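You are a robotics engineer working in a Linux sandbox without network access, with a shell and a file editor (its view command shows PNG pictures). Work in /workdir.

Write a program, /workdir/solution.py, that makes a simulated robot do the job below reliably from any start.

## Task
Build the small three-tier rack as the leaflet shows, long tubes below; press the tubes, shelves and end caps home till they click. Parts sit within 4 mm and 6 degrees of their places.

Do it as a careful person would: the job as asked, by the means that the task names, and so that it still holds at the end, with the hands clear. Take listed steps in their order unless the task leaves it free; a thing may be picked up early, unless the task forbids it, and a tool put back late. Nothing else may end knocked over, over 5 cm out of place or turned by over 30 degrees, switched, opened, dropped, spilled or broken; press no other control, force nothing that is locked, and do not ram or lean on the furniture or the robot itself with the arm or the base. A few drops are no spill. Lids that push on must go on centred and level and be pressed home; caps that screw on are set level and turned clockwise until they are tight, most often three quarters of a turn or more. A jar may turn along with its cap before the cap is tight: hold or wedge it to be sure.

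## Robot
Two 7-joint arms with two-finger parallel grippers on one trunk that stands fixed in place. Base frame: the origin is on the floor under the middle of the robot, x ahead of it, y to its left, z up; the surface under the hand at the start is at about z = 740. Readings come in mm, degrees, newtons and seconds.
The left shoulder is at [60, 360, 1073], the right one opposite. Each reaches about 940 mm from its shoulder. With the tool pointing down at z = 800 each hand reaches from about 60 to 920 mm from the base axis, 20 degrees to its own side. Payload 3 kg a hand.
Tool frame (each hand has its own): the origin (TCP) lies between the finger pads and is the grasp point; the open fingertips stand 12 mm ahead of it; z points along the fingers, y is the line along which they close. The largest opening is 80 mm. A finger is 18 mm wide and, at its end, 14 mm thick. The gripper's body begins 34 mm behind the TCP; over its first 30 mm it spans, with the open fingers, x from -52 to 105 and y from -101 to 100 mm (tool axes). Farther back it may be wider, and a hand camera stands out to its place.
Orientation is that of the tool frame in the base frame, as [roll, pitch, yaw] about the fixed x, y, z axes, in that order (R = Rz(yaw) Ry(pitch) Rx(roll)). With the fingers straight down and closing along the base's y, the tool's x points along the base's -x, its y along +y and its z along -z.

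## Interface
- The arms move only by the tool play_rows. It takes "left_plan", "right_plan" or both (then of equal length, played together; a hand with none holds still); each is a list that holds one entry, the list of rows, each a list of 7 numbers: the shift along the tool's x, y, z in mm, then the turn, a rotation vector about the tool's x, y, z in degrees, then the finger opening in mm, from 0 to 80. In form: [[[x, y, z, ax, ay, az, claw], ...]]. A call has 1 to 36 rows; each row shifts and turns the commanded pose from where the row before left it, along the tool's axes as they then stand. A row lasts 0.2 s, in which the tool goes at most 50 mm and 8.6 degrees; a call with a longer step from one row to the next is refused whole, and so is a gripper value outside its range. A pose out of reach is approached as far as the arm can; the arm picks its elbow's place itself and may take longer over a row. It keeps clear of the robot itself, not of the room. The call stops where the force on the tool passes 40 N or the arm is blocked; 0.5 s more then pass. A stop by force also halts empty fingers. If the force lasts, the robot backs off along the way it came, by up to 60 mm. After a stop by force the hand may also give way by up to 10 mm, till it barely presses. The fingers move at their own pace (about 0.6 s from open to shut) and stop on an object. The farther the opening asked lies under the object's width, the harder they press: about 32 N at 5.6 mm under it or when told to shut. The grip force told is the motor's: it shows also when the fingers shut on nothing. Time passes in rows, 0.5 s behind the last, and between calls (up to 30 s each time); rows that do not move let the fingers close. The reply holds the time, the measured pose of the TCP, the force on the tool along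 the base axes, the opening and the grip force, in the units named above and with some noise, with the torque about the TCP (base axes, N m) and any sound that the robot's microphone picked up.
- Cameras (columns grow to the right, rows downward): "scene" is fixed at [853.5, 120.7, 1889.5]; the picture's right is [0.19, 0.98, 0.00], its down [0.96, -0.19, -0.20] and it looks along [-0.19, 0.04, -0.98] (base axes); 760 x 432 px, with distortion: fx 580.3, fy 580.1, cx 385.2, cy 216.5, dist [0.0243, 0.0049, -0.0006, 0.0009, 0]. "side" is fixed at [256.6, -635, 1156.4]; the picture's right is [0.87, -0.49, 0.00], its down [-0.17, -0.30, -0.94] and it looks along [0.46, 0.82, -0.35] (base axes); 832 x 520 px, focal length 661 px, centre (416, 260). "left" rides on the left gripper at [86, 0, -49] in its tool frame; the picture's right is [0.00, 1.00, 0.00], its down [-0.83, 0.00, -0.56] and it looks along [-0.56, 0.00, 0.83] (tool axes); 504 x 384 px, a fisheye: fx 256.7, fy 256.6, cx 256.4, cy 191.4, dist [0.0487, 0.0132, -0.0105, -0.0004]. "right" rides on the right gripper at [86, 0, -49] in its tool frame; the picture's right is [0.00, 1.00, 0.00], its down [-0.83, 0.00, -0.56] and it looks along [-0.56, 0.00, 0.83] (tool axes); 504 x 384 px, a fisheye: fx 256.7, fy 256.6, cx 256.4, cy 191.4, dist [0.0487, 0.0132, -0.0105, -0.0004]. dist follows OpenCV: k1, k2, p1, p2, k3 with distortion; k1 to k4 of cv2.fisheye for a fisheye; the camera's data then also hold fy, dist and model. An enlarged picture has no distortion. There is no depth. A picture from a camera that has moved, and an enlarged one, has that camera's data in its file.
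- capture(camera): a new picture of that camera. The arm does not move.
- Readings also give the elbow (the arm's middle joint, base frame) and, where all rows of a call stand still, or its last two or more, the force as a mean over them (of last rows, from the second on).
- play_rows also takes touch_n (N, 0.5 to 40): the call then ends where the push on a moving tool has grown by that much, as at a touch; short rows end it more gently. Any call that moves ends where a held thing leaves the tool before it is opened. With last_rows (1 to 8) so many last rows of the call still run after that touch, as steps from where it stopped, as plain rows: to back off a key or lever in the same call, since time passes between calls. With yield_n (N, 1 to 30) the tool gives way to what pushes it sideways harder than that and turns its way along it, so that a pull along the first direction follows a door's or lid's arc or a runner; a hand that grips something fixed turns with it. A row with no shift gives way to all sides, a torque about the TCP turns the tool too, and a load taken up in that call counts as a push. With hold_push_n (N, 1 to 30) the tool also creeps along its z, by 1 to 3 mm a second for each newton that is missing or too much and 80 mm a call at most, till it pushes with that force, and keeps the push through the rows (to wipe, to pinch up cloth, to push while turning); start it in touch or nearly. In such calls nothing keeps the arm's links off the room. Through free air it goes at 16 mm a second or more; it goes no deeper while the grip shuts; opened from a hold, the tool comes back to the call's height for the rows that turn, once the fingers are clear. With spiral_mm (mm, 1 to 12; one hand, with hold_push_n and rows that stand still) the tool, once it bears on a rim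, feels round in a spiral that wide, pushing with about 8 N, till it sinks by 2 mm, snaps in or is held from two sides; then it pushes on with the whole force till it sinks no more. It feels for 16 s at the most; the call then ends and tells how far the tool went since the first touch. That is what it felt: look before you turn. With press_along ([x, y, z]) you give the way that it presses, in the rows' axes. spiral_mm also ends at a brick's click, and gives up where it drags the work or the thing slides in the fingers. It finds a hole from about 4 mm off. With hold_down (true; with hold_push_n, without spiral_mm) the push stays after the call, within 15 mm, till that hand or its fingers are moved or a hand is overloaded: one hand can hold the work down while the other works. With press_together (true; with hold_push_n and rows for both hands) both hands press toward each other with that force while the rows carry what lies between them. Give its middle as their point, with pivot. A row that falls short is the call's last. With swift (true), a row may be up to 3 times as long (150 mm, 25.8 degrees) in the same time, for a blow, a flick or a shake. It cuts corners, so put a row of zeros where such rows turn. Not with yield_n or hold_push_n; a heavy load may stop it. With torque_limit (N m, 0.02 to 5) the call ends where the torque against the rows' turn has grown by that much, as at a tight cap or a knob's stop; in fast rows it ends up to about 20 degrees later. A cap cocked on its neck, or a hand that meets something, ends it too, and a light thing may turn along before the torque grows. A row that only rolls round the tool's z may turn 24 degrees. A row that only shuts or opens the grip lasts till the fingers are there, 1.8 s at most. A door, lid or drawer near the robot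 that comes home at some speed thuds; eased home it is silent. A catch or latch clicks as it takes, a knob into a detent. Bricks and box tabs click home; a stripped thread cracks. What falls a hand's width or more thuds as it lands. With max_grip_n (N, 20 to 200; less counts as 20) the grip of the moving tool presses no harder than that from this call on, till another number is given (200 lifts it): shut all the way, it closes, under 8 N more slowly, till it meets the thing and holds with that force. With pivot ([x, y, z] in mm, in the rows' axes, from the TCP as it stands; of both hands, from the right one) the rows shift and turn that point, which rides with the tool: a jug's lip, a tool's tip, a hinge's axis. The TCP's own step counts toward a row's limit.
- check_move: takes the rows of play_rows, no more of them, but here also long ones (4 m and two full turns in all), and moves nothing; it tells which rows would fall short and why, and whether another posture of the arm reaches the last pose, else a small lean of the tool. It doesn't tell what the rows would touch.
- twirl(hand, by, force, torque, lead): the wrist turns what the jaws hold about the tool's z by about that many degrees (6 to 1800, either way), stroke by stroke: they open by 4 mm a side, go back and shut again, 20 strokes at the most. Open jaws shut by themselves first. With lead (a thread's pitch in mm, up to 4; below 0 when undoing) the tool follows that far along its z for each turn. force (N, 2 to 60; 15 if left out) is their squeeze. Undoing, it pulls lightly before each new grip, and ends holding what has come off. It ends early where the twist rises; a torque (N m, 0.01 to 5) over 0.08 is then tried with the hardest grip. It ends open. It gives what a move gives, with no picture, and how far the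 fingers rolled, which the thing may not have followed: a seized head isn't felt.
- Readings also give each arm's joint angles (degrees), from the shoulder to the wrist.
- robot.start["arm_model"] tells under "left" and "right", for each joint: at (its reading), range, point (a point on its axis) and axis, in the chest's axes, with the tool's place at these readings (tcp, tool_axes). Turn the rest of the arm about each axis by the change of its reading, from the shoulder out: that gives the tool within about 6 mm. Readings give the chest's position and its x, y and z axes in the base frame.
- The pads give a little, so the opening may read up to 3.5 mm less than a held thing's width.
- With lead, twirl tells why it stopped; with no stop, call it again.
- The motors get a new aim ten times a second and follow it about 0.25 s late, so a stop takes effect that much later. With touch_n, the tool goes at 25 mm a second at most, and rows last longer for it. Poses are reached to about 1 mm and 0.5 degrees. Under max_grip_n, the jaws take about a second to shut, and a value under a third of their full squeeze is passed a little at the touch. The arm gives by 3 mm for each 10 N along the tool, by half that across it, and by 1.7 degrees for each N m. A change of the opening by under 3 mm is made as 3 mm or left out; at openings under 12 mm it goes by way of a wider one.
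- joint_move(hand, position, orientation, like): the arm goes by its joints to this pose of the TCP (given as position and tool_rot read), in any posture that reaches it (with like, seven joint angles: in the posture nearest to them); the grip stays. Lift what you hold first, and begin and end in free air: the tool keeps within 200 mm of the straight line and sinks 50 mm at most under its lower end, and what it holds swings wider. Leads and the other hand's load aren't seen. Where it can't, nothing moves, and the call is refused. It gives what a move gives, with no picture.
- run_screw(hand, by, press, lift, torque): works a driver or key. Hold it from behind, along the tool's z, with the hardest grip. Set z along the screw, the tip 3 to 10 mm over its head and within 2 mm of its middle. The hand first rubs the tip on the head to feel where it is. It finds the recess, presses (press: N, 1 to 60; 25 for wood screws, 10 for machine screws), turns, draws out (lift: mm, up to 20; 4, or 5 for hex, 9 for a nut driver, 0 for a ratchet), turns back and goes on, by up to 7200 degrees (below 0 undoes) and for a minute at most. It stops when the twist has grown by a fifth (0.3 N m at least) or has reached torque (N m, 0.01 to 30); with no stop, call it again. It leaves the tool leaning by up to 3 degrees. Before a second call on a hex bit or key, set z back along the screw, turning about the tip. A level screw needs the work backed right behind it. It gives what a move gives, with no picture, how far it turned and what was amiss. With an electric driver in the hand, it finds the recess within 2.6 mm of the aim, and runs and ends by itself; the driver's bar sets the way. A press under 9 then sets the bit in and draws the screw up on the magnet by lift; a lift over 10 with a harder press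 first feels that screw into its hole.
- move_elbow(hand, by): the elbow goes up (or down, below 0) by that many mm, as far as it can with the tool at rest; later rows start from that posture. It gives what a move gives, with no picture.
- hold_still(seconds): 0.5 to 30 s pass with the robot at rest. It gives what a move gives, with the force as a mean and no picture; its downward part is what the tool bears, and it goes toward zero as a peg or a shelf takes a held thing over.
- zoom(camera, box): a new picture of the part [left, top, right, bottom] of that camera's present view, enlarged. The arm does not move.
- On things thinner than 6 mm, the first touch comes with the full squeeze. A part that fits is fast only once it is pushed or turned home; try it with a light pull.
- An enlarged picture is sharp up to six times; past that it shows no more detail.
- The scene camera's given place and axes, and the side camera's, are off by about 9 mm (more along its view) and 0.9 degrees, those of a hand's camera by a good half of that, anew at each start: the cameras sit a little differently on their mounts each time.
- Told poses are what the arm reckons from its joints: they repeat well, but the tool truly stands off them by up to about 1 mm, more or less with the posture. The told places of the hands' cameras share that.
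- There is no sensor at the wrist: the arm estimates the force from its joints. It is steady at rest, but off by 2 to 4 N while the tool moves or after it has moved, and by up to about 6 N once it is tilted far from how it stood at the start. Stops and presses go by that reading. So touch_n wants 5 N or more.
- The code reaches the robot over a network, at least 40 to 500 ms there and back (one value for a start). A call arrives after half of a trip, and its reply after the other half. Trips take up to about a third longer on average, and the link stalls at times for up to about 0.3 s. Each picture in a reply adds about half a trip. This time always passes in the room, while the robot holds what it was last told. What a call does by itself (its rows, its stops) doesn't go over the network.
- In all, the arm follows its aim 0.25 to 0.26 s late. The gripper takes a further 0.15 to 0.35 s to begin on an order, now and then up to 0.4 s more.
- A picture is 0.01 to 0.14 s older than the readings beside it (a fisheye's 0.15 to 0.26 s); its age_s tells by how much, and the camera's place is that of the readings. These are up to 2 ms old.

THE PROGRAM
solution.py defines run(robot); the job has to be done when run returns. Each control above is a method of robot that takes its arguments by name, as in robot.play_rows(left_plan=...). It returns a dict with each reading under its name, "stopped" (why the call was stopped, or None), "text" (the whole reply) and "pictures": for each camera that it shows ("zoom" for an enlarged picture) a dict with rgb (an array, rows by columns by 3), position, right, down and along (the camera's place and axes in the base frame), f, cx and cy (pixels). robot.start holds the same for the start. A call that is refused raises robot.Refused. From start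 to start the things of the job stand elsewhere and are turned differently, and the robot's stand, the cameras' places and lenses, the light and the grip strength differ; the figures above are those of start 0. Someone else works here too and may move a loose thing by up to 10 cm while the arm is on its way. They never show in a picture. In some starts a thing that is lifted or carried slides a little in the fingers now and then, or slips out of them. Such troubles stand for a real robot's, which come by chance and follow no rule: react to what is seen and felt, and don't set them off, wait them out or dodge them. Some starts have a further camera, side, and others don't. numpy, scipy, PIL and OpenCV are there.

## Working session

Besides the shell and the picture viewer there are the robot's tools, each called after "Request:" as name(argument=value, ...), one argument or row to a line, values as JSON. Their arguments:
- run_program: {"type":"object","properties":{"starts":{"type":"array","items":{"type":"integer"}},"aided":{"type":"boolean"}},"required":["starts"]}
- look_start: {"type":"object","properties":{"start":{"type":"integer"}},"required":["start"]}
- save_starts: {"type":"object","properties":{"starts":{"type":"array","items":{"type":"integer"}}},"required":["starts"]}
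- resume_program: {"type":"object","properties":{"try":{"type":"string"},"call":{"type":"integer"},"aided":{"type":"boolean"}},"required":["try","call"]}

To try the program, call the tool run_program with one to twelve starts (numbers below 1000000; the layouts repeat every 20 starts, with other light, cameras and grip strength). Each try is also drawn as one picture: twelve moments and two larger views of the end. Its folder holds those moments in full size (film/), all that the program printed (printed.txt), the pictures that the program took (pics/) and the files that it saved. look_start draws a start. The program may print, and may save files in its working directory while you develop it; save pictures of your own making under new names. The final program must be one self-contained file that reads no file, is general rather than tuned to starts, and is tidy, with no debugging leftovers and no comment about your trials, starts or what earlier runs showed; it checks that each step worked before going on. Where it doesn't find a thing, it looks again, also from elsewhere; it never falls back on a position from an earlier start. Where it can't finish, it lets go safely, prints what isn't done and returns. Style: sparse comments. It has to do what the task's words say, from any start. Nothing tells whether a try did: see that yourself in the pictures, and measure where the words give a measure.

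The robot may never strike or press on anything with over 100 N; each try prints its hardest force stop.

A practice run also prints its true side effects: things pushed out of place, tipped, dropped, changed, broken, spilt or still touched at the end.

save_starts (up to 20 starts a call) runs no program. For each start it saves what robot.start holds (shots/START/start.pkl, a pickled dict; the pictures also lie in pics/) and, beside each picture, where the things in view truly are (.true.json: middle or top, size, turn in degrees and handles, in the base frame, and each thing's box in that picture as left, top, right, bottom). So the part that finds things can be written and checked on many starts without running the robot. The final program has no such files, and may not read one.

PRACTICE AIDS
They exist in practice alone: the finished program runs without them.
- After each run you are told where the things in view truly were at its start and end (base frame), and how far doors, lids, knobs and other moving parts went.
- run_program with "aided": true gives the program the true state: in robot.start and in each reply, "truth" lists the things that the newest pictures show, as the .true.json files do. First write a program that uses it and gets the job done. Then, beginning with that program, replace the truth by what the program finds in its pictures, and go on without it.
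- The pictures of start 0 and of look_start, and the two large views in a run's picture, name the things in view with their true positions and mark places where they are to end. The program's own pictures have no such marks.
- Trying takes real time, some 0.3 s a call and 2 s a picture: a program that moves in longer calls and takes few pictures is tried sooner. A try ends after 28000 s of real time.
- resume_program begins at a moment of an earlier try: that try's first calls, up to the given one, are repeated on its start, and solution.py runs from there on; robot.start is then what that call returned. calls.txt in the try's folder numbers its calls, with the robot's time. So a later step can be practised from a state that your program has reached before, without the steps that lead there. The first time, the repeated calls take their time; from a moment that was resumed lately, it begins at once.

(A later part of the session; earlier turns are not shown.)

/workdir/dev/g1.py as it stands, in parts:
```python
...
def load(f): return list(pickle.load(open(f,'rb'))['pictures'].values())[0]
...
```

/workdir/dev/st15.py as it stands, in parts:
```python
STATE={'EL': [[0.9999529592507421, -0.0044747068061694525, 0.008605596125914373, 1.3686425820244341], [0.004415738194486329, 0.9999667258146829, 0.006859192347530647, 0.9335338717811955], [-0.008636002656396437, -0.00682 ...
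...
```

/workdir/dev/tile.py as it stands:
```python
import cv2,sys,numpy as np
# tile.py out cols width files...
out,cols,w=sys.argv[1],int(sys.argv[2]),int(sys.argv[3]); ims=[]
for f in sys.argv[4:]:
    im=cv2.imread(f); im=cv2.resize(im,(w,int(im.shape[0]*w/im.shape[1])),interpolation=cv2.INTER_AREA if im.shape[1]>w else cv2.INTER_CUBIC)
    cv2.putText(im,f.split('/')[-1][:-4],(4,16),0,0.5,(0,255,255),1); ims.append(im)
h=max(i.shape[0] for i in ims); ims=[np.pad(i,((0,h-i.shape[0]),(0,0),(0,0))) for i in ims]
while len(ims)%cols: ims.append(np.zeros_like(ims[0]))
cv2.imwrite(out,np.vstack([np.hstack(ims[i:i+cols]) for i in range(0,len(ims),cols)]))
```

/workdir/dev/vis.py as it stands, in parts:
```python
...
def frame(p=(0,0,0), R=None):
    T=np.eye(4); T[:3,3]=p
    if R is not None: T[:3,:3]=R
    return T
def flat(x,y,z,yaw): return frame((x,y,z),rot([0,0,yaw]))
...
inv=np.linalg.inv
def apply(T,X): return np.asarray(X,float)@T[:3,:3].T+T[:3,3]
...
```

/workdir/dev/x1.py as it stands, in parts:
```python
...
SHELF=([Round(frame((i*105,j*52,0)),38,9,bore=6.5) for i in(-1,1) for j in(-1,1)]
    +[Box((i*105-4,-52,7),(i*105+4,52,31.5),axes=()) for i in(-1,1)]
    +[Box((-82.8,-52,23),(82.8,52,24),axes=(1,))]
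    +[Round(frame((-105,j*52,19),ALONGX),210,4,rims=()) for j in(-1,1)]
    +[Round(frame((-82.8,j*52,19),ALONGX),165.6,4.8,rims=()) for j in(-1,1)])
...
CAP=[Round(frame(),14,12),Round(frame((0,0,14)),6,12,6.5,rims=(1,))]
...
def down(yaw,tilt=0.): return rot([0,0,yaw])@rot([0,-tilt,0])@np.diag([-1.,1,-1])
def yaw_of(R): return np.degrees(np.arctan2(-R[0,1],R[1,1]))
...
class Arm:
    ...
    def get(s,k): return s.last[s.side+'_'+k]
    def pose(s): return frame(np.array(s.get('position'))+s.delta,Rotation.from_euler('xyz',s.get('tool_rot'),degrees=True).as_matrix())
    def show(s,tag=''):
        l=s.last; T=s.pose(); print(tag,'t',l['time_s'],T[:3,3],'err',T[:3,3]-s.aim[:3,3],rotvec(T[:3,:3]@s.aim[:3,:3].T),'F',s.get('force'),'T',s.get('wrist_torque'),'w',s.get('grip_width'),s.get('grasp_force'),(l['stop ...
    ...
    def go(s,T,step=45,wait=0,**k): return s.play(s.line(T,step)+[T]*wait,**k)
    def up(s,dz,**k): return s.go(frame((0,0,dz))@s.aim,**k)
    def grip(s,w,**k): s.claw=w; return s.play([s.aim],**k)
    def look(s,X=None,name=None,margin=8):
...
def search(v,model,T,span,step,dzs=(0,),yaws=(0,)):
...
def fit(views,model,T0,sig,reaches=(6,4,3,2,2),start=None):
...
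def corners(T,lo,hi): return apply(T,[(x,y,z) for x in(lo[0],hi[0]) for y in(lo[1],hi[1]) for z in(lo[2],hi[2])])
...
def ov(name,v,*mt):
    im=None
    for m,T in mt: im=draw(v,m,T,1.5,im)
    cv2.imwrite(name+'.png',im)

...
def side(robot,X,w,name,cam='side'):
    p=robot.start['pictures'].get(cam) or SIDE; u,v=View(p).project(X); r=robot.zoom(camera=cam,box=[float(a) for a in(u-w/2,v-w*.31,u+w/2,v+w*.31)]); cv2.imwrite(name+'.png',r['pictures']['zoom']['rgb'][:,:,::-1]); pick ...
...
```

View /workdir/v/t1.png

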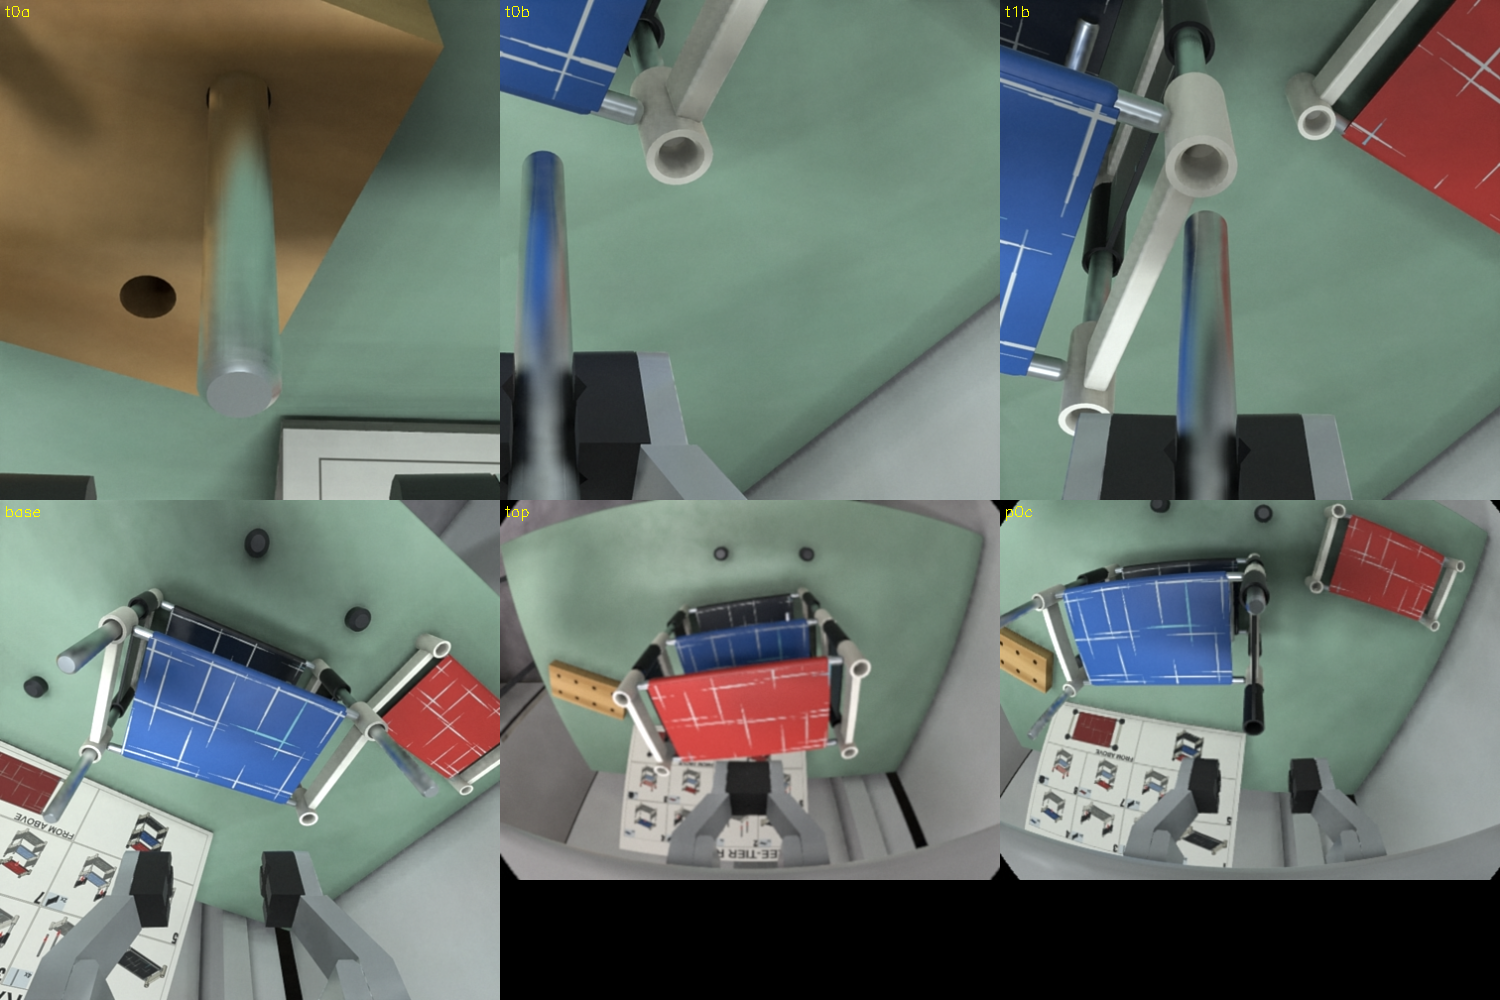

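View /workdir/runs/014_start15/film.png

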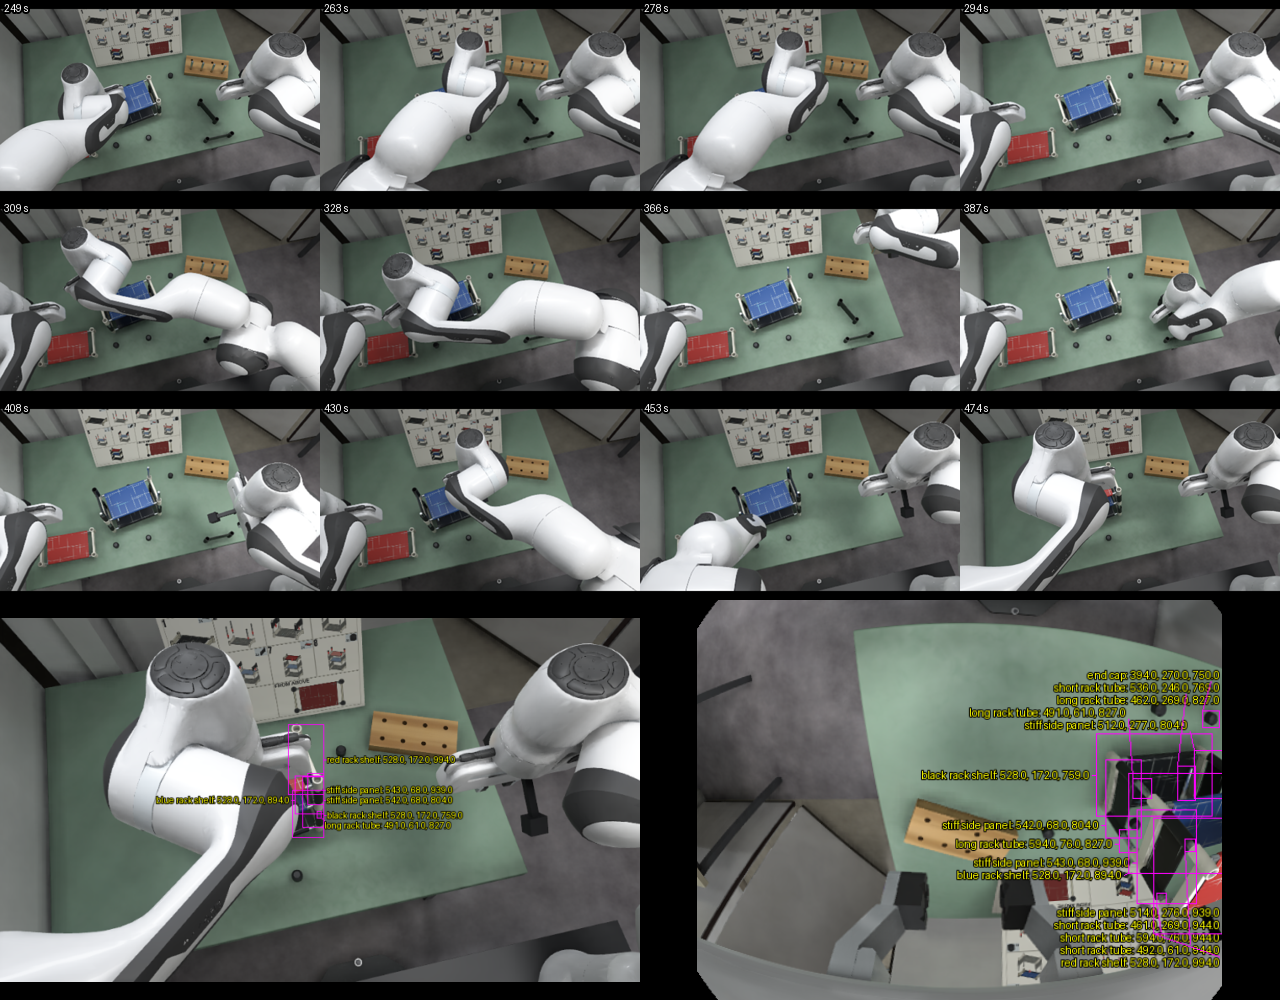

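```bash
cd /workdir; cat > dev/e9.py <<'E'
def run(robot):
    L,a=Arm(robot,'left'),Arm(robot,'right')
    L.E=np.array(STATE['EL']); a.E=np.array(STATE['ER']); B=flat(528,172,975,98)
    L.look(None); a.look(None); L.claw=40
    a.go(frame((350,-400,1100),down(0)))
    v=L.look(corners(B,(-114,-61,0),(114,61,38)),'red'); B=search(v,SHELF,B,4,1); B,q=fit([v],SHELF,B,[2,2,.5,.05,.05,.5]); print(B[:3,3],yaw_of(B),q)
    for k,(p,s) in enumerate([((394,270),(105,52)),((395,130),(-105,52))]):
        C=flat(*p,740,0); R=down(0)
        L.go(frame((p[0]-40,p[1],1100),R)); L.go(frame((p[0]-40,p[1],830),R),wait=1); v=L.look(corners(C,(-22,-22,0),(22,22,20)),f'c{k}a')
        C=search(v,CAP,C,4,1); C,q=fit([v],CAP,C,[2,2,.3,.1,.1,.01]); print('cap',C[:3,3],q); ov(f'c{k}a_o',v,(CAP,C))
        L.go(frame(C[:3,3]+[0,0,50],R)); L.go(frame(C[:3,3]+[0,0,[14,17][k]],R),step=5,touch_n=6); L.grip(0); L.show('grip'); H=inv(L.pose())@C
        L.up(20); L.go(frame((p[0]-40,p[1],1080),R))
        S=apply(B,[*s,38]); L.go(frame(S+[0,0,50],R)); L.go(frame(S+[0,0,35],R),wait=1)
        v=L.look(corners(frame(S),(-22,-22,-38),(22,22,50)),f'c{k}b'); C2,q=fit([v],CAP,v.tool@H,[1,1,1,1,1,.01]); H2=inv(v.tool)@C2; print('held',H[:3,3],H2[:3,3],q)
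        v.blockers.append((CAP,C2)); B2=search(v,SHELF,B,4,1); B,q=fit([v],SHELF,B2,[2,2,.2,.01,.01,.2]); S=apply(B,[*s,38]); print('socket',S,q); ov(f'c{k}b_o',v,(SHELF,B))
        side(robot,S,150,f'c{k}s')
        L.go(frame(S+[0,0,3]-C2[:3,3])@v.tool)
        for i in range(20):
            L.up(-1.5); L.show(f'depth {S[2]-(L.pose()@H2)[2,3]:.1f}')
            if L.get('force')[2]>22 or L.last['stopped']: break
        side(robot,S,150,f'c{k}t')
        L.aim=L.pose(); L.grip(40); L.up(50); v=L.look(corners(frame(S),(-22,-22,-38),(22,22,50)),f'c{k}c'); print([t for t in L.truth if 'cap' in t['name']]); side(robot,S,150,f'c{k}u')
E
cat dev/vis.py dev/x1.py dev/st15.py dev/e9.py > solution.py
```

```text
(no output)
```

Request:
resume_program(
  try="014_start15",
  call=338,
  aided=true,
)

```text
start 15: the program ran to its end; ended at 553 s after 80 calls; force stops 2, the hardest at 42 N; side effects: none; picture: runs/015_start15/film.png
truly, at the start (base frame, mm): black rack shelf middle [526.0, 177.0, 759.0], turned 100.0 degrees; stiff side panel middle [329.0, -155.0, 766.0], turned -180.0 degrees; stiff side panel middle [407.0, -20.0, 766.0], turned 126.0 degrees; stiff side panel middle [448.0, -144.0, 766.0], turned 114.0 degrees; stiff side panel middle [511.0, -23.0, 766.0], turned -6.0 degrees; long rack tube middle [709.0, -143.0, 807.0], turned -111.0 degrees; long rack tube middle [692.0, -188.0, 807.0], turned -111.0 degrees; long rack tube middle [675.0, -233.0, 807.0], turned -111.0 degrees; long rack tube middle [658.0, -278.0, 807.0], turned -111.0 degrees; blue rack shelf middle [724.0, 464.0, 759.0], turned 89.0 degrees; short rack tube middle [665.0, -126.0, 790.0], turned -111.0 degrees; short rack tube middle [647.0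, -171.0, 790.0], turned -111.0 degrees; short rack tube middle [630.0, -216.0, 790.0], turned -111.0 degrees; short rack tube middle [613.0, -260.0, 790.0], turned -111.0 degrees; red rack shelf middle [428.0, 462.0, 759.0], turned -92.0 degrees; end cap middle [394.0, 270.0, 750.0], turned -19.0 degrees
truly, at the end (base frame, mm): black rack shelf middle [524.0, 188.0, 759.0], turned 99.0 degrees; stiff side panel middle [499.0, 15.0, 766.0], turned -105.0 degrees; stiff side panel middle [540.0, 83.0, 804.0], turned 99.0 degrees; stiff side panel middle [439.0, -119.0, 749.0], turned -66.0 degrees; stiff side panel middle [508.0, 291.0, 804.0], turned -81.0 degrees; long rack tube middle [559.0, 299.0, 827.0], turned -62.0 degrees; long rack tube middle [457.0, 284.0, 827.0], turned -88.0 degrees; long rack tube middle [591.0, 92.0, 827.0], turned -81.0 degrees; long rack tube middle [488.0, 76.0, 827.0], turned -82.0 degrees; blue rack shelf middle [524.0, 188.0, 894.0], turned 99.0 degrees; short rack tube middle [532.0, 261.0, 769.0], turned -81.0 degrees; short rack tube middle [438.0, 259.0, 761.0], turned 137.0 degrees; short rack tube middle [630.0, -217.0, 790.0], turned -111.0 degrees; short rack tube middle [613.0, -261.0, 790.0], turned -111.0 degrees; red rack shelf middle [533.0, 168.0, 918.0], turned -81.0 degrees; end cap middle [528.0, 334.0, 752.0], turned 57.0 degrees
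] F [0.2, 0.2, 1.5] T [0.01, 0.11, 0.04] w 22.6 33.9  {'hardest press of base, trunk or arm so far': '32 N', 'stops so far': '3, the hardest at 42 N'}
depth 14.7 t 542.9 [ 498.88   65.95 1015.95] err [ 0.19 -0.1   0.1 ] [0. 0. 0.] F [-0.3, -0.2, 0.9] T [0.01, 0.04, 0.1] w 22.6 32.9  {'hardest press of base, trunk or arm so far': '32 N', 'stops so far': '3, the hardest at 42 N'}
depth 16.5 t 543.8 [ 498.68   65.95 1014.15] err [-0.01 -0.07 -0.14] [0. 0. 0.] F [-0.2, -0.5, 1.5] T [-0.03, 0.09, 0.04] w 22.6 33.3  {'hardest press of base, trunk or arm so far': '32 N', 'stops so far': '3, the hardest at 42 N'}
depth 17.8 t 544.6 [ 498.68   65.85 1012.85] err [-0.01 -0.12  0.04] [0. 0. 0.] F [0.5, -1.2, 0.8] T [0.0, 0.12, -0.02] w 22.6 33.1  {'hardest press of base, trunk or arm so far': '32 N', 'stops so far': '3, the hardest at 42 N'}
depth 19.3 t 545.5 [ 498.98   65.75 1011.35] err [ 0.21 -0.15  0.03] [0. 0. 0.] F [0.4, -1.3, 1.0] T [0.04, 0.12, -0.05] w 22.6 33.1  {'hardest press of base, trunk or arm so far': '32 N', 'stops so far': '3, the hardest at 42 N'}
depth 20.7 t 546.4 [ 499.08   65.95 1009.95] err [0.21 0.03 0.09] [0. 0. 0.] F [0.0, -0.9, 1.2] T [0.04, 0.03, 0.03] w 22.6 32.0  {'hardest press of base, trunk or arm so far': '32 N', 'stops so far': '3, the hardest at 42 N'}
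depth 22.2 t 547.3 [ 498.98   65.75 1008.45] err [ 0.08 -0.12  0.06] [0. 0. 0.] F [-0.4, -0.8, 1.1] T [0.04, 0.09, -0.02] w 22.6 32.7  {'hardest press of base, trunk or arm so far': '32 N', 'stops so far': '3, the hardest at 42 N'}
depth 23.7 t 548.2 [ 498.88   65.75 1006.95] err [-0.01 -0.08  0.04] [0. 0. 0.] F [-0.3, -0.8, 0.9] T [-0.07, 0.1, 0.07] w 22.6 32.7  {'hardest press of base, trunk or arm so far': '32 N', 'stops so far': '3, the hardest at 42 N'}
depth 25.1 t 549.1 [ 498.98   65.75 1005.55] err [ 0.06 -0.06  0.1 ] [0. 0. 0.] F [0.0, -0.3, 0.4] T [-0.09, 0.07, 0.12] w 22.6 32.9  {'hardest press of base, trunk or arm so far': '32 N', 'stops so far': '3, the hardest at 42 N'}
depth 26.6 t 550.0 [ 499.08   65.75 1004.05] err [ 0.11 -0.04  0.07] [0. 0. 0.] F [0.6, 0.1, 0.7] T [-0.07, 0.1, 0.14] w 22.6 33.1  {'hardest press of base, trunk or arm so far': '32 N', 'stops so far': '3, the hardest at 42 N'}
[{'name': 'end cap', 'centre': [528.0, 334.0, 752.0], 'size': [24.0, 24.0, 20.0], 'yaw': 57.0, 'tilt': 90, 'foot_top_z': [737.0, 768.0]}, {'name': 'end cap', 'centre': [507.0, 121.0, 935.0], 'size': [24.0, 24.0, 20.0], 'yaw': 166.0, 'tilt': 90, 'foot_top_z': [918.0, 951.0]}]
```

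```bash
cd /workdir; sed "s/err \[[^]]*\] \[[^]]*\]//; s/stopped in row/row/; s/'stops so far': '[^']*'//" runs/015_start15/printed.txt | cut -c1-350 | head -70; cd runs/015_start15; python3 ../../dev/tile.py ../../v/t1.png 3 500 c0a_o.png c0b_o.png c0c.png c0s.png c0t.png c0u.png
```

```text
[530.88 168.02 974.99] 98.0832840110135 0.14394280314445496
cap [394.05 269.69 739.9 ] 0.44652923941612244
STOP t 484.9 [393.15 269.8  762.  ]  F [0.9, 0.7, 2.0] T [-0.17, 0.27, 0.04] w 40.0 0.0 row 8 (left hand): the force on the t {}
grip t 486.2 [394.25 270.2  762.8 ]  F [1.2, -0.6, 1.9] T [-0.06, 0.2, 0.04] w 22.2 33.9  {}
STOP t 491.1 [ 352.75  269.7  1080.  ]  F [0.3, -1.1, -0.9] T [0.02, 0.04, -0.05] w 22.2 33.1 row 7 (left hand): the arm was blocke {'the left forearm leant on something, up to 38 N': '', 'hardest press of base, trunk or arm so far': '32 N', }
held [ 0.08 -0.48 22.91] [-0.43 -0.28 22.89] 0.4029962718486786
socket [ 467.55  268.86 1013.  ] 0.22515936195850372
depth -1.8 t 496.0 [ 466.77  268.58 1037.7 ]  F [0.5, -0.4, 1.4] T [-0.01, 0.13, 0.09] w 22.2 32.9  {'hardest press of base, trunk or arm so far': '32 N', }
depth -0.3 t 496.9 [ 466.77  268.88 1036.2 ]  F [0.2, -0.8, 1.3] T [-0.07, 0.08, 0.09] w 22.2 32.8  {'hardest press of base, trunk or arm so far': '32 N', }
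depth 1.5 t 497.8 [ 466.67  268.78 1034.4 ]  F [0.3, 0.0, 1.9] T [-0.1, 0.13, 0.09] w 22.2 33.3  {'hardest press of base, trunk or arm so far': '32 N', }
depth 2.9 t 498.7 [ 466.77  268.98 1033.  ]  F [0.7, 0.2, 1.9] T [-0.1, 0.14, 0.14] w 22.2 32.9  {'hardest press of base, trunk or arm so far': '32 N', }
depth 4.5 t 499.6 [ 466.97  269.08 1031.4 ]  F [1.2, -0.1, 1.6] T [0.0, 0.15, 0.07] w 22.2 32.8  {'hardest press of base, trunk or arm so far': '32 N', }
depth 5.9 t 500.5 [ 467.07  268.88 1030.  ]  F [1.4, 0.6, 0.9] T [-0.08, 0.17, 0.04] w 22.2 32.4  {'hardest press of base, trunk or arm so far': '32 N', }
depth 7.3 t 501.4 [ 466.97  268.78 1028.6 ]  F [1.1, 0.4, 0.9] T [-0.05, 0.17, 0.17] w 22.2 32.9  {'hardest press of base, trunk or arm so far': '32 N', }
depth 8.8 t 502.3 [ 466.97  268.98 1027.1 ]  F [1.3, 0.2, 0.7] T [-0.02, 0.17, 0.12] w 22.2 33.3  {'hardest press of base, trunk or arm so far': '32 N', }
depth 10.2 t 503.2 [ 467.07  269.08 1025.7 ]  F [1.4, 0.4, 0.7] T [-0.11, 0.15, 0.13] w 22.2 33.4  {'hardest press of base, trunk or arm so far': '32 N', }
depth 12.1 t 504.1 [ 467.07  268.88 1023.8 ]  F [1.6, -0.2, 1.4] T [0.0, 0.22, 0.2] w 22.2 32.8  {'hardest press of base, trunk or arm so far': '32 N', }
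depth 13.5 t 505.0 [ 467.17  269.08 1022.4 ]  F [1.5, 0.5, 1.6] T [-0.12, 0.21, 0.11] w 22.2 32.9  {'hardest press of base, trunk or arm so far': '32 N', }
depth 14.7 t 505.9 [ 467.27  268.98 1021.2 ]  F [1.3, 0.3, 1.7] T [-0.12, 0.25, 0.14] w 22.2 33.2  {'hardest press of base, trunk or arm so far': '32 N', }
depth 15.8 t 506.8 [ 467.07  269.08 1020.1 ]  F [1.3, 0.1, 1.4] T [-0.13, 0.24, 0.06] w 22.2 33.2  {'hardest press of base, trunk or arm so far': '32 N', }
depth 17.5 t 507.6 [ 467.27  269.08 1018.4 ]  F [0.9, -0.1, 1.3] T [-0.15, 0.06, 0.15] w 22.2 33.2  {'hardest press of base, trunk or arm so far': '32 N', }
depth 19.7 t 508.5 [ 467.37  268.78 1016.2 ]  F [1.1, 0.1, 1.1] T [-0.21, 0.14, 0.2] w 22.2 33.0  {'hardest press of base, trunk or arm so far': '32 N', }
depth 20.6 t 509.4 [ 467.17  268.98 1015.3 ]  F [0.2, 0.3, 0.9] T [-0.26, 0.03, 0.15] w 22.2 33.0  {'hardest press of base, trunk or arm so far': '32 N', }
depth 22.2 t 510.3 [ 467.27  268.98 1013.7 ]  F [0.0, 0.8, 0.8] T [-0.27, 0.02, 0.18] w 22.2 32.7  {'hardest press of base, trunk or arm so far': '32 N', }
depth 23.7 t 511.2 [ 467.27  268.88 1012.2 ]  F [-0.1, 0.9, 0.8] T [-0.27, -0.08, 0.16] w 22.2 33.0  {'hardest press of base, trunk or arm so far': '32 N', }
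depth 25.3 t 512.1 [ 467.17  268.98 1010.6 ]  F [0.4, 0.7, 0.7] T [-0.23, 0.01, 0.13] w 22.2 33.0  {'hardest press of base, trunk or arm so far': '32 N', }
depth 26.8 t 513.0 [ 467.27  268.88 1009.1 ]  F [0.7, 1.2, 0.7] T [-0.19, 0.11, 0.19] w 22.2 33.0  {'hardest press of base, trunk or arm so far': '32 N', }
[{'name': 'end cap', 'centre': [551.0, 370.0, 752.0], 'size': [24.0, 24.0, 20.0], 'yaw': 57.0, 'tilt': 90, 'foot_top_z': [739.0, 765.0]}, {'name': 'end cap', 'centre': [395.0, 130.0, 750.0], 'size': [24.0, 24.0, 20.0], 'yaw': 153.0, 'tilt': 0, 'foot_top_z': [740.0, 760.0]}]
cap [394.04 130.08 739.83] 0.4113016724586487
grip t 525.0 [393.61 129.99 757.25]  F [0.2, 0.9, 1.5] T [-0.16, 0.08, -0.01] w 22.6 33.1  {'hardest press of base, trunk or arm so far': '32 N', }
held [-0.43  0.07 17.42] [ 0.08 -0.44 17.67] 0.3929767310619354
socket [ 498.55   65.49 1013.01] 0.2575380802154541
depth -1.9 t 533.1 [ 498.48   66.15 1032.55]  F [0.5, 0.0, 0.7] T [0.02, 0.07, 0.06] w 22.6 33.0  {'hardest press of base, trunk or arm so far': '32 N', }
depth 0.3 t 533.9 [ 498.38   66.15 1030.35]  F [-0.2, -0.2, 0.8] T [0.03, -0.04, -0.02] w 22.6 33.4  {'hardest press of base, trunk or arm so far': '32 N', }
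depth 1.3 t 534.8 [ 498.48   66.15 1029.35]  F [0.5, -0.5, 0.8] T [0.09, -0.01, 0.02] w 22.6 32.4  {'hardest press of base, trunk or arm so far': '32 N', }
depth 3.2 t 535.7 [ 498.48   66.15 1027.45]  F [0.2, -0.3, 0.6] T [0.05, -0.03, -0.01] w 22.6 32.8  {'hardest press of base, trunk or arm so far': '32 N', }
depth 4.2 t 536.6 [ 498.38   66.35 1026.45]  F [0.3, -0.2, 1.0] T [-0.01, -0.02, -0.09] w 22.6 33.0  {'hardest press of base, trunk or arm so far': '32 N', }
depth 5.4 t 537.5 [ 498.58   66.15 1025.25]  F [-0.1, -0.5, 0.5] T [0.09, -0.1, -0.09] w 22.6 32.9  {'hardest press of base, trunk or arm so far': '32 N', }
depth 7.3 t 538.4 [ 498.48   66.15 1023.35]  F [-0.1, -0.5, 0.3] T [0.12, 0.04, 0.01] w 22.6 33.0  {'hardest press of base, trunk or arm so far': '32 N', }
depth 8.5 t 539.3 [ 498.68   66.15 1022.15]  F [0.1, -0.5, 0.8] T [0.01, 0.11, 0.11] w 22.6 33.3  {'hardest press of base, trunk or arm so far': '32 N', }
depth 10.2 t 540.2 [ 498.68   65.95 1020.45]  F [0.3, 0.0, 0.9] T [0.01, 0.21, 0.06] w 22.6 32.7  {'hardest press of base, trunk or arm so far': '32 N', }
depth 12.1 t 541.1 [ 498.58   66.15 1018.55]  F [0.4, 0.0, 0.9] T [-0.03, 0.13, 0.06] w 22.6 33.0  {'hardest press of base, trunk or arm so far': '32 N', }
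depth 13.4 t 542.0 [ 498.68   66.05 1017.25]  F [0.2, 0.2, 1.5] T [0.01, 0.11, 0.04] w 22.6 33.9  {'hardest press of base, trunk or arm so far': '32 N', }
depth 14.7 t 542.9 [ 498.88   65.95 1015.95]  F [-0.3, -0.2, 0.9] T [0.01, 0.04, 0.1] w 22.6 32.9  {'hardest press of base, trunk or arm so far': '32 N', }
depth 16.5 t 543.8 [ 498.68   65.95 1014.15]  F [-0.2, -0.5, 1.5] T [-0.03, 0.09, 0.04] w 22.6 33.3  {'hardest press of base, trunk or arm so far': '32 N', }
depth 17.8 t 544.6 [ 498.68   65.85 1012.85]  F [0.5, -1.2, 0.8] T [0.0, 0.12, -0.02] w 22.6 33.1  {'hardest press of base, trunk or arm so far': '32 N', }
depth 19.3 t 545.5 [ 498.98   65.75 1011.35]  F [0.4, -1.3, 1.0] T [0.04, 0.12, -0.05] w 22.6 33.1  {'hardest press of base, trunk or arm so far': '32 N', }
depth 20.7 t 546.4 [ 499.08   65.95 1009.95]  F [0.0, -0.9, 1.2] T [0.04, 0.03, 0.03] w 22.6 32.0  {'hardest press of base, trunk or arm so far': '32 N', }
depth 22.2 t 547.3 [ 498.98   65.75 1008.45]  F [-0.4, -0.8, 1.1] T [0.04, 0.09, -0.02] w 22.6 32.7  {'hardest press of base, trunk or arm so far': '32 N', }
depth 23.7 t 548.2 [ 498.88   65.75 1006.95]  F [-0.3, -0.8, 0.9] T [-0.07, 0.1, 0.07] w 22.6 32.7  {'hardest press of base, trunk or arm so far': '32 N', }
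depth 25.1 t 549.1 [ 498.98   65.75 1005.55]  F [0.0, -0.3, 0.4] T [-0.09, 0.07, 0.12] w 22.6 32.9  {'hardest press of base, trunk or arm so far': '32 N', }
depth 26.6 t 550.0 [ 499.08   65.75 1004.05]  F [0.6, 0.1, 0.7] T [-0.07, 0.1, 0.14] w 22.6 33.1  {'hardest press of base, trunk or arm so far': '32 N', }
[{'name': 'end cap', 'centre': [528.0, 334.0, 752.0], 'size': [24.0, 24.0, 20.0], 'yaw': 57.0, 'tilt': 90, 'foot_top_z': [737.0, 768.0]}, {'name': 'end cap', 'centre': [507.0, 121.0, 935.0], 'size': [24.0, 24.0, 20.0], 'yaw': 166.0, 'tilt': 90, 'foot_top_z': [918.0, 951.0]}]
```

View /workdir/v/t1.png

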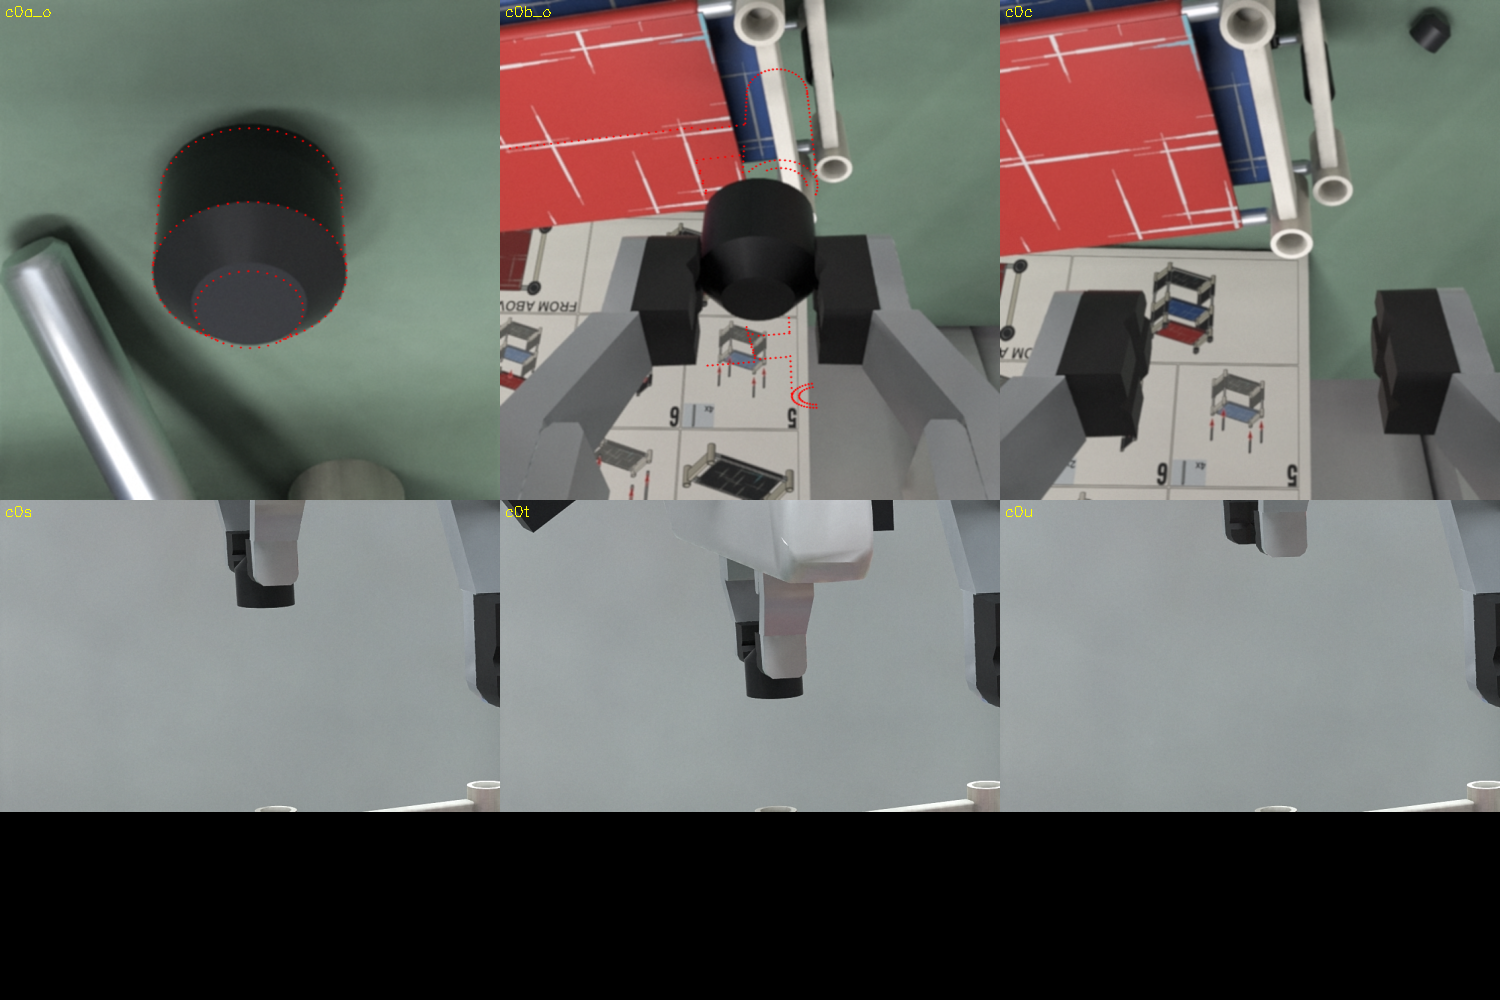

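```bash
cd /workdir; grep -a "blocke" runs/015_start15/printed.txt | cut -c1-700; ls runs/015_start15/film; python3 - <<'E'
import pickle,numpy as np
s=pickle.load(open('shots/15/start.pkl','rb'))
m=s['arm_model']
for k in m:
    print(k, m[k] if not isinstance(m[k],dict) else '')
    if isinstance(m[k],dict):
        for kk,v in m[k].items(): print('  ',kk,v)
E
```

```text
STOP t 491.1 [ 352.75  269.7  1080.  ] err [-1.25 -0.3   0.  ] [ 0.4 -0.4  0.2] F [0.3, -1.1, -0.9] T [0.02, 0.04, -0.05] w 22.2 33.1 stopped in row 7 (left hand): the arm was blocke {'the left forearm leant on something, up to 38 N': '', 'hardest press of base, trunk or arm so far': '32 N', 'stops so far': '3, the hardest at 42 N'}
00_289s.png
01_306s.png
02_323s.png
03_360s.png
04_380s.png
05_401s.png
06_423s.png
07_445s.png
08_469s.png
09_520s.png
10_548s.png
11_553s.png
left 
   at [4.85, 4.8, 3.86, 119.79, -0.38, 55.4, 8.89]
   range [[-164.0, 164.0], [-99.0, 99.0], [-164.0, 164.0], [6.0, 174.0], [-164.0, 164.0], [-33.0, 179.0], [-209.0, 119.0]]
   point [[60.0, 360.0, 0.0], [60.0, 360.0, 0.0], [86.3, 357.8, 314.9], [167.6, 345.3, 308.0], [526.3, 289.5, 158.0], [526.3, 289.5, 158.0], [613.2, 275.9, 51.0]]
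   axis [[0.0, 0.0, -1.0], [0.0846, 0.9964, 0.0], [-0.0833, 0.0071, -0.9965], [0.1513, 0.9885, -0.0056], [-0.8134, 0.1277, 0.5676], [0.155, 0.9879, -0.0001], [-0.0003, 0.0002, 1.0]]
   slides [False, False, False, False, False, False, False]
   tcp [613.3, 275.9, -49.0]
   tool_axes [[-1.0, 0.0005, -0.0003], [0.0005, 1.0, -0.0002], [0.0003, -0.0002, -1.0]]
right 
   at [5.45, -9.55, 5.45, 130.33, 1.04, 59.2, 10.28]
   range [[-164.0, 164.0], [-99.0, 99.0], [-164.0, 164.0], [6.0, 174.0], [-164.0, 164.0], [-33.0, 179.0], [-209.0, 119.0]]
   point [[60.0, -360.0, 0.0], [60.0, -360.0, 0.0], [7.8, -365.0, 311.6], [87.7, -349.5, 325.2], [453.5, -281.5, 199.3], [453.5, -281.5, 199.3], [540.0, -265.8, 92.3]]
   axis [[0.0, 0.0, 1.0], [-0.0951, 0.9955, 0.0], [-0.1651, -0.0158, 0.9862], [-0.1879, 0.9821, -0.0158], [0.845, 0.1534, -0.5124], [-0.1787, 0.9839, -0.0001], [-0.0003, -0.0002, -1.0]]
   slides [False, False, False, False, False, False, False]
   tcp [540.0, -265.8, -7.7]
   tool_axes [[-1.0, -0.0003, 0.0003], [-0.0003, 1.0, -0.0002], [-0.0003, -0.0002, -1.0]]
```

View /workdir/runs/015_start15/film.png

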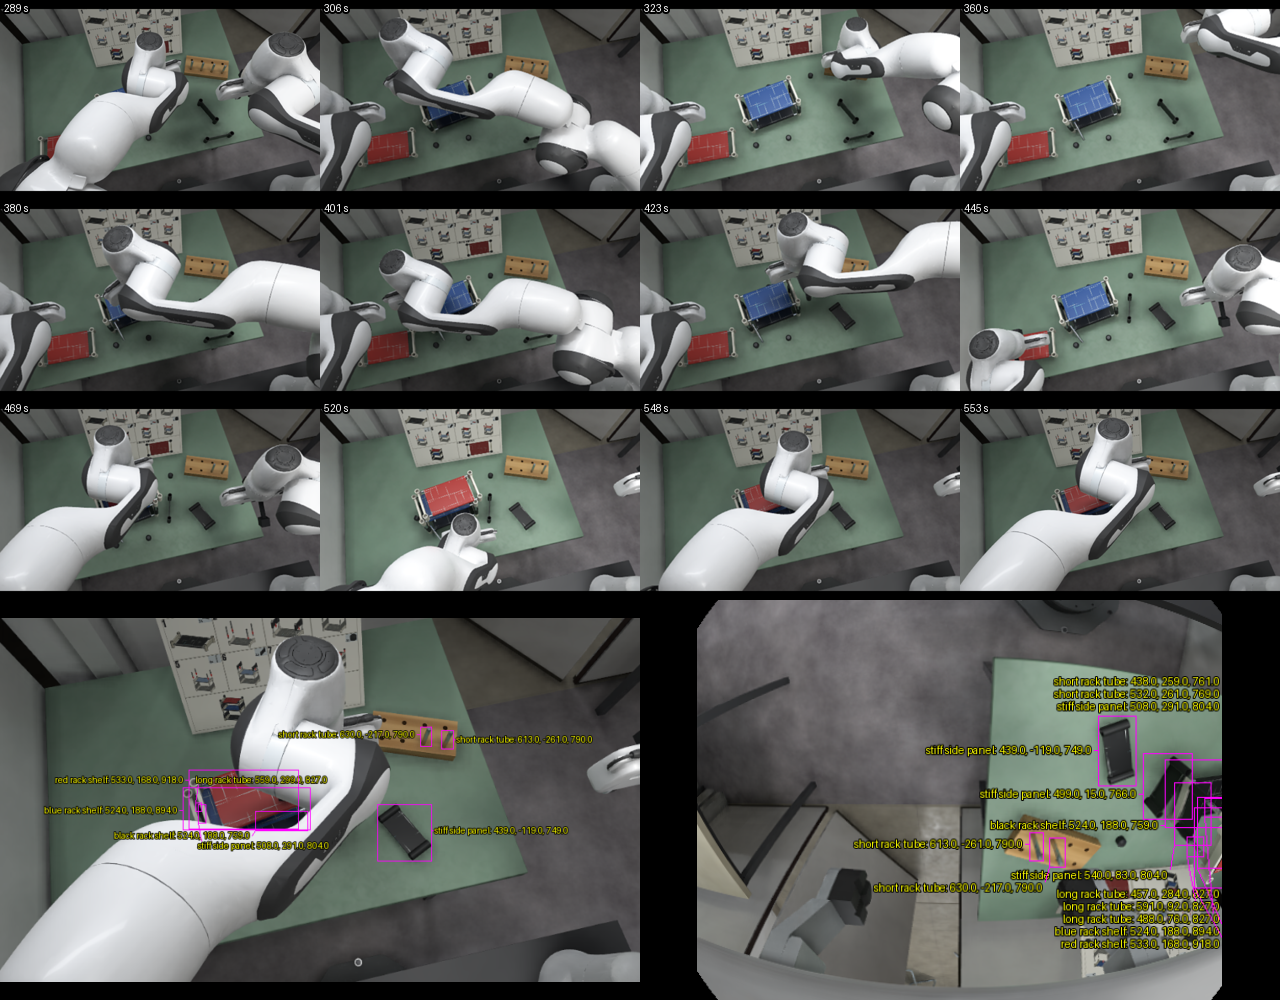

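```bash
cd /workdir; cat > dev/e10.py <<'E'
def run(robot):
    L,a=Arm(robot,'left'),Arm(robot,'right')
    L.E=np.array(STATE['EL']); a.E=np.array(STATE['ER'])
    def J(t): L.show(t); print('      ',L.get('joint angles'),L.get('elbow'))
    L.claw=40; R=down(0)
    for p in [(450,180,1130),(354,270,1100),(354,270,1000),(354,270,900),(354,270,830),(394,270,800),(380,270,900),(367,270,1000),(354,270,1080)]:
        L.go(frame(p,R)); J(str(p))
    B=flat(428,462,739.5,-92)
    L.go(frame((420,430,900),down(0,10)),wait=1); v=L.look(corners(B,(-114,-61,0),(114,61,38)),'sa')
    B=search(v,SHELF,B,4,1); B,q=fit([v],SHELF,B,[2,2,.3,.1,.1,1]); print(B[:3,3],yaw_of(B),q)
    for k,(p,s) in enumerate([((394,270),(105,52)),((395,130),(105,-52))]):
        C=flat(*p,740,0); R=down(0)
        L.go(frame((p[0]-10,p[1],870),R)); L.go(frame((p[0]-10,p[1],810),R),wait=1); v=L.look(corners(C,(-22,-22,0),(22,22,20)),f'c{k}a')
        C=search(v,CAP,C,4,1); C,q=fit([v],CAP,C,[2,2,.3,.1,.1,.01]); print('cap',C[:3,3],q); ov(f'c{k}a_o',v,(CAP,C))
        L.go(frame(C[:3,3]+[0,0,50],R)); L.go(frame(C[:3,3]+[0,0,[14,17][k]],R),step=5,touch_n=6); L.grip(0); L.show('grip'); H=inv(L.pose())@C
        L.up(80)
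        S=apply(B,[*s,38]); L.go(frame(S+[0,0,50],R)); L.go(frame(S+[0,0,35],R),wait=1)
        v=L.look(corners(frame(S),(-22,-22,-38),(22,22,50)),f'c{k}b'); C2,q=fit([v],CAP,v.tool@H,[1,1,1,1,1,.01]); H2=inv(v.tool)@C2; print('held',H[:3,3],H2[:3,3],q)
        v.blockers.append((CAP,C2)); B2=search(v,SHELF,B,4,1); B,q=fit([v],SHELF,B2,[2,2,.2,.01,.01,.2]); S=apply(B,[*s,38]); print('socket',S,q); ov(f'c{k}b_o',v,(SHELF,B))
        side(robot,S,150,f'c{k}s')
        L.go(frame(S+[0,0,3]-C2[:3,3])@v.tool)
        for i in range(20):
            L.up(-1.5); L.show(f'depth {S[2]-(L.pose()@H2)[2,3]:.1f}')
            if L.get('force')[2]>22 or L.last['stopped']: break
        side(robot,S,150,f'c{k}t')
        L.aim=L.pose(); L.grip(40); L.up(50); v=L.look(corners(frame(S),(-22,-22,-38),(22,22,50)),f'c{k}c'); print([t for t in L.truth if 'cap' in t['name']]); side(robot,S,150,f'c{k}u')
E
cat dev/vis.py dev/x1.py dev/st15.py dev/e10.py > solution.py
```

```text
(no output)
```

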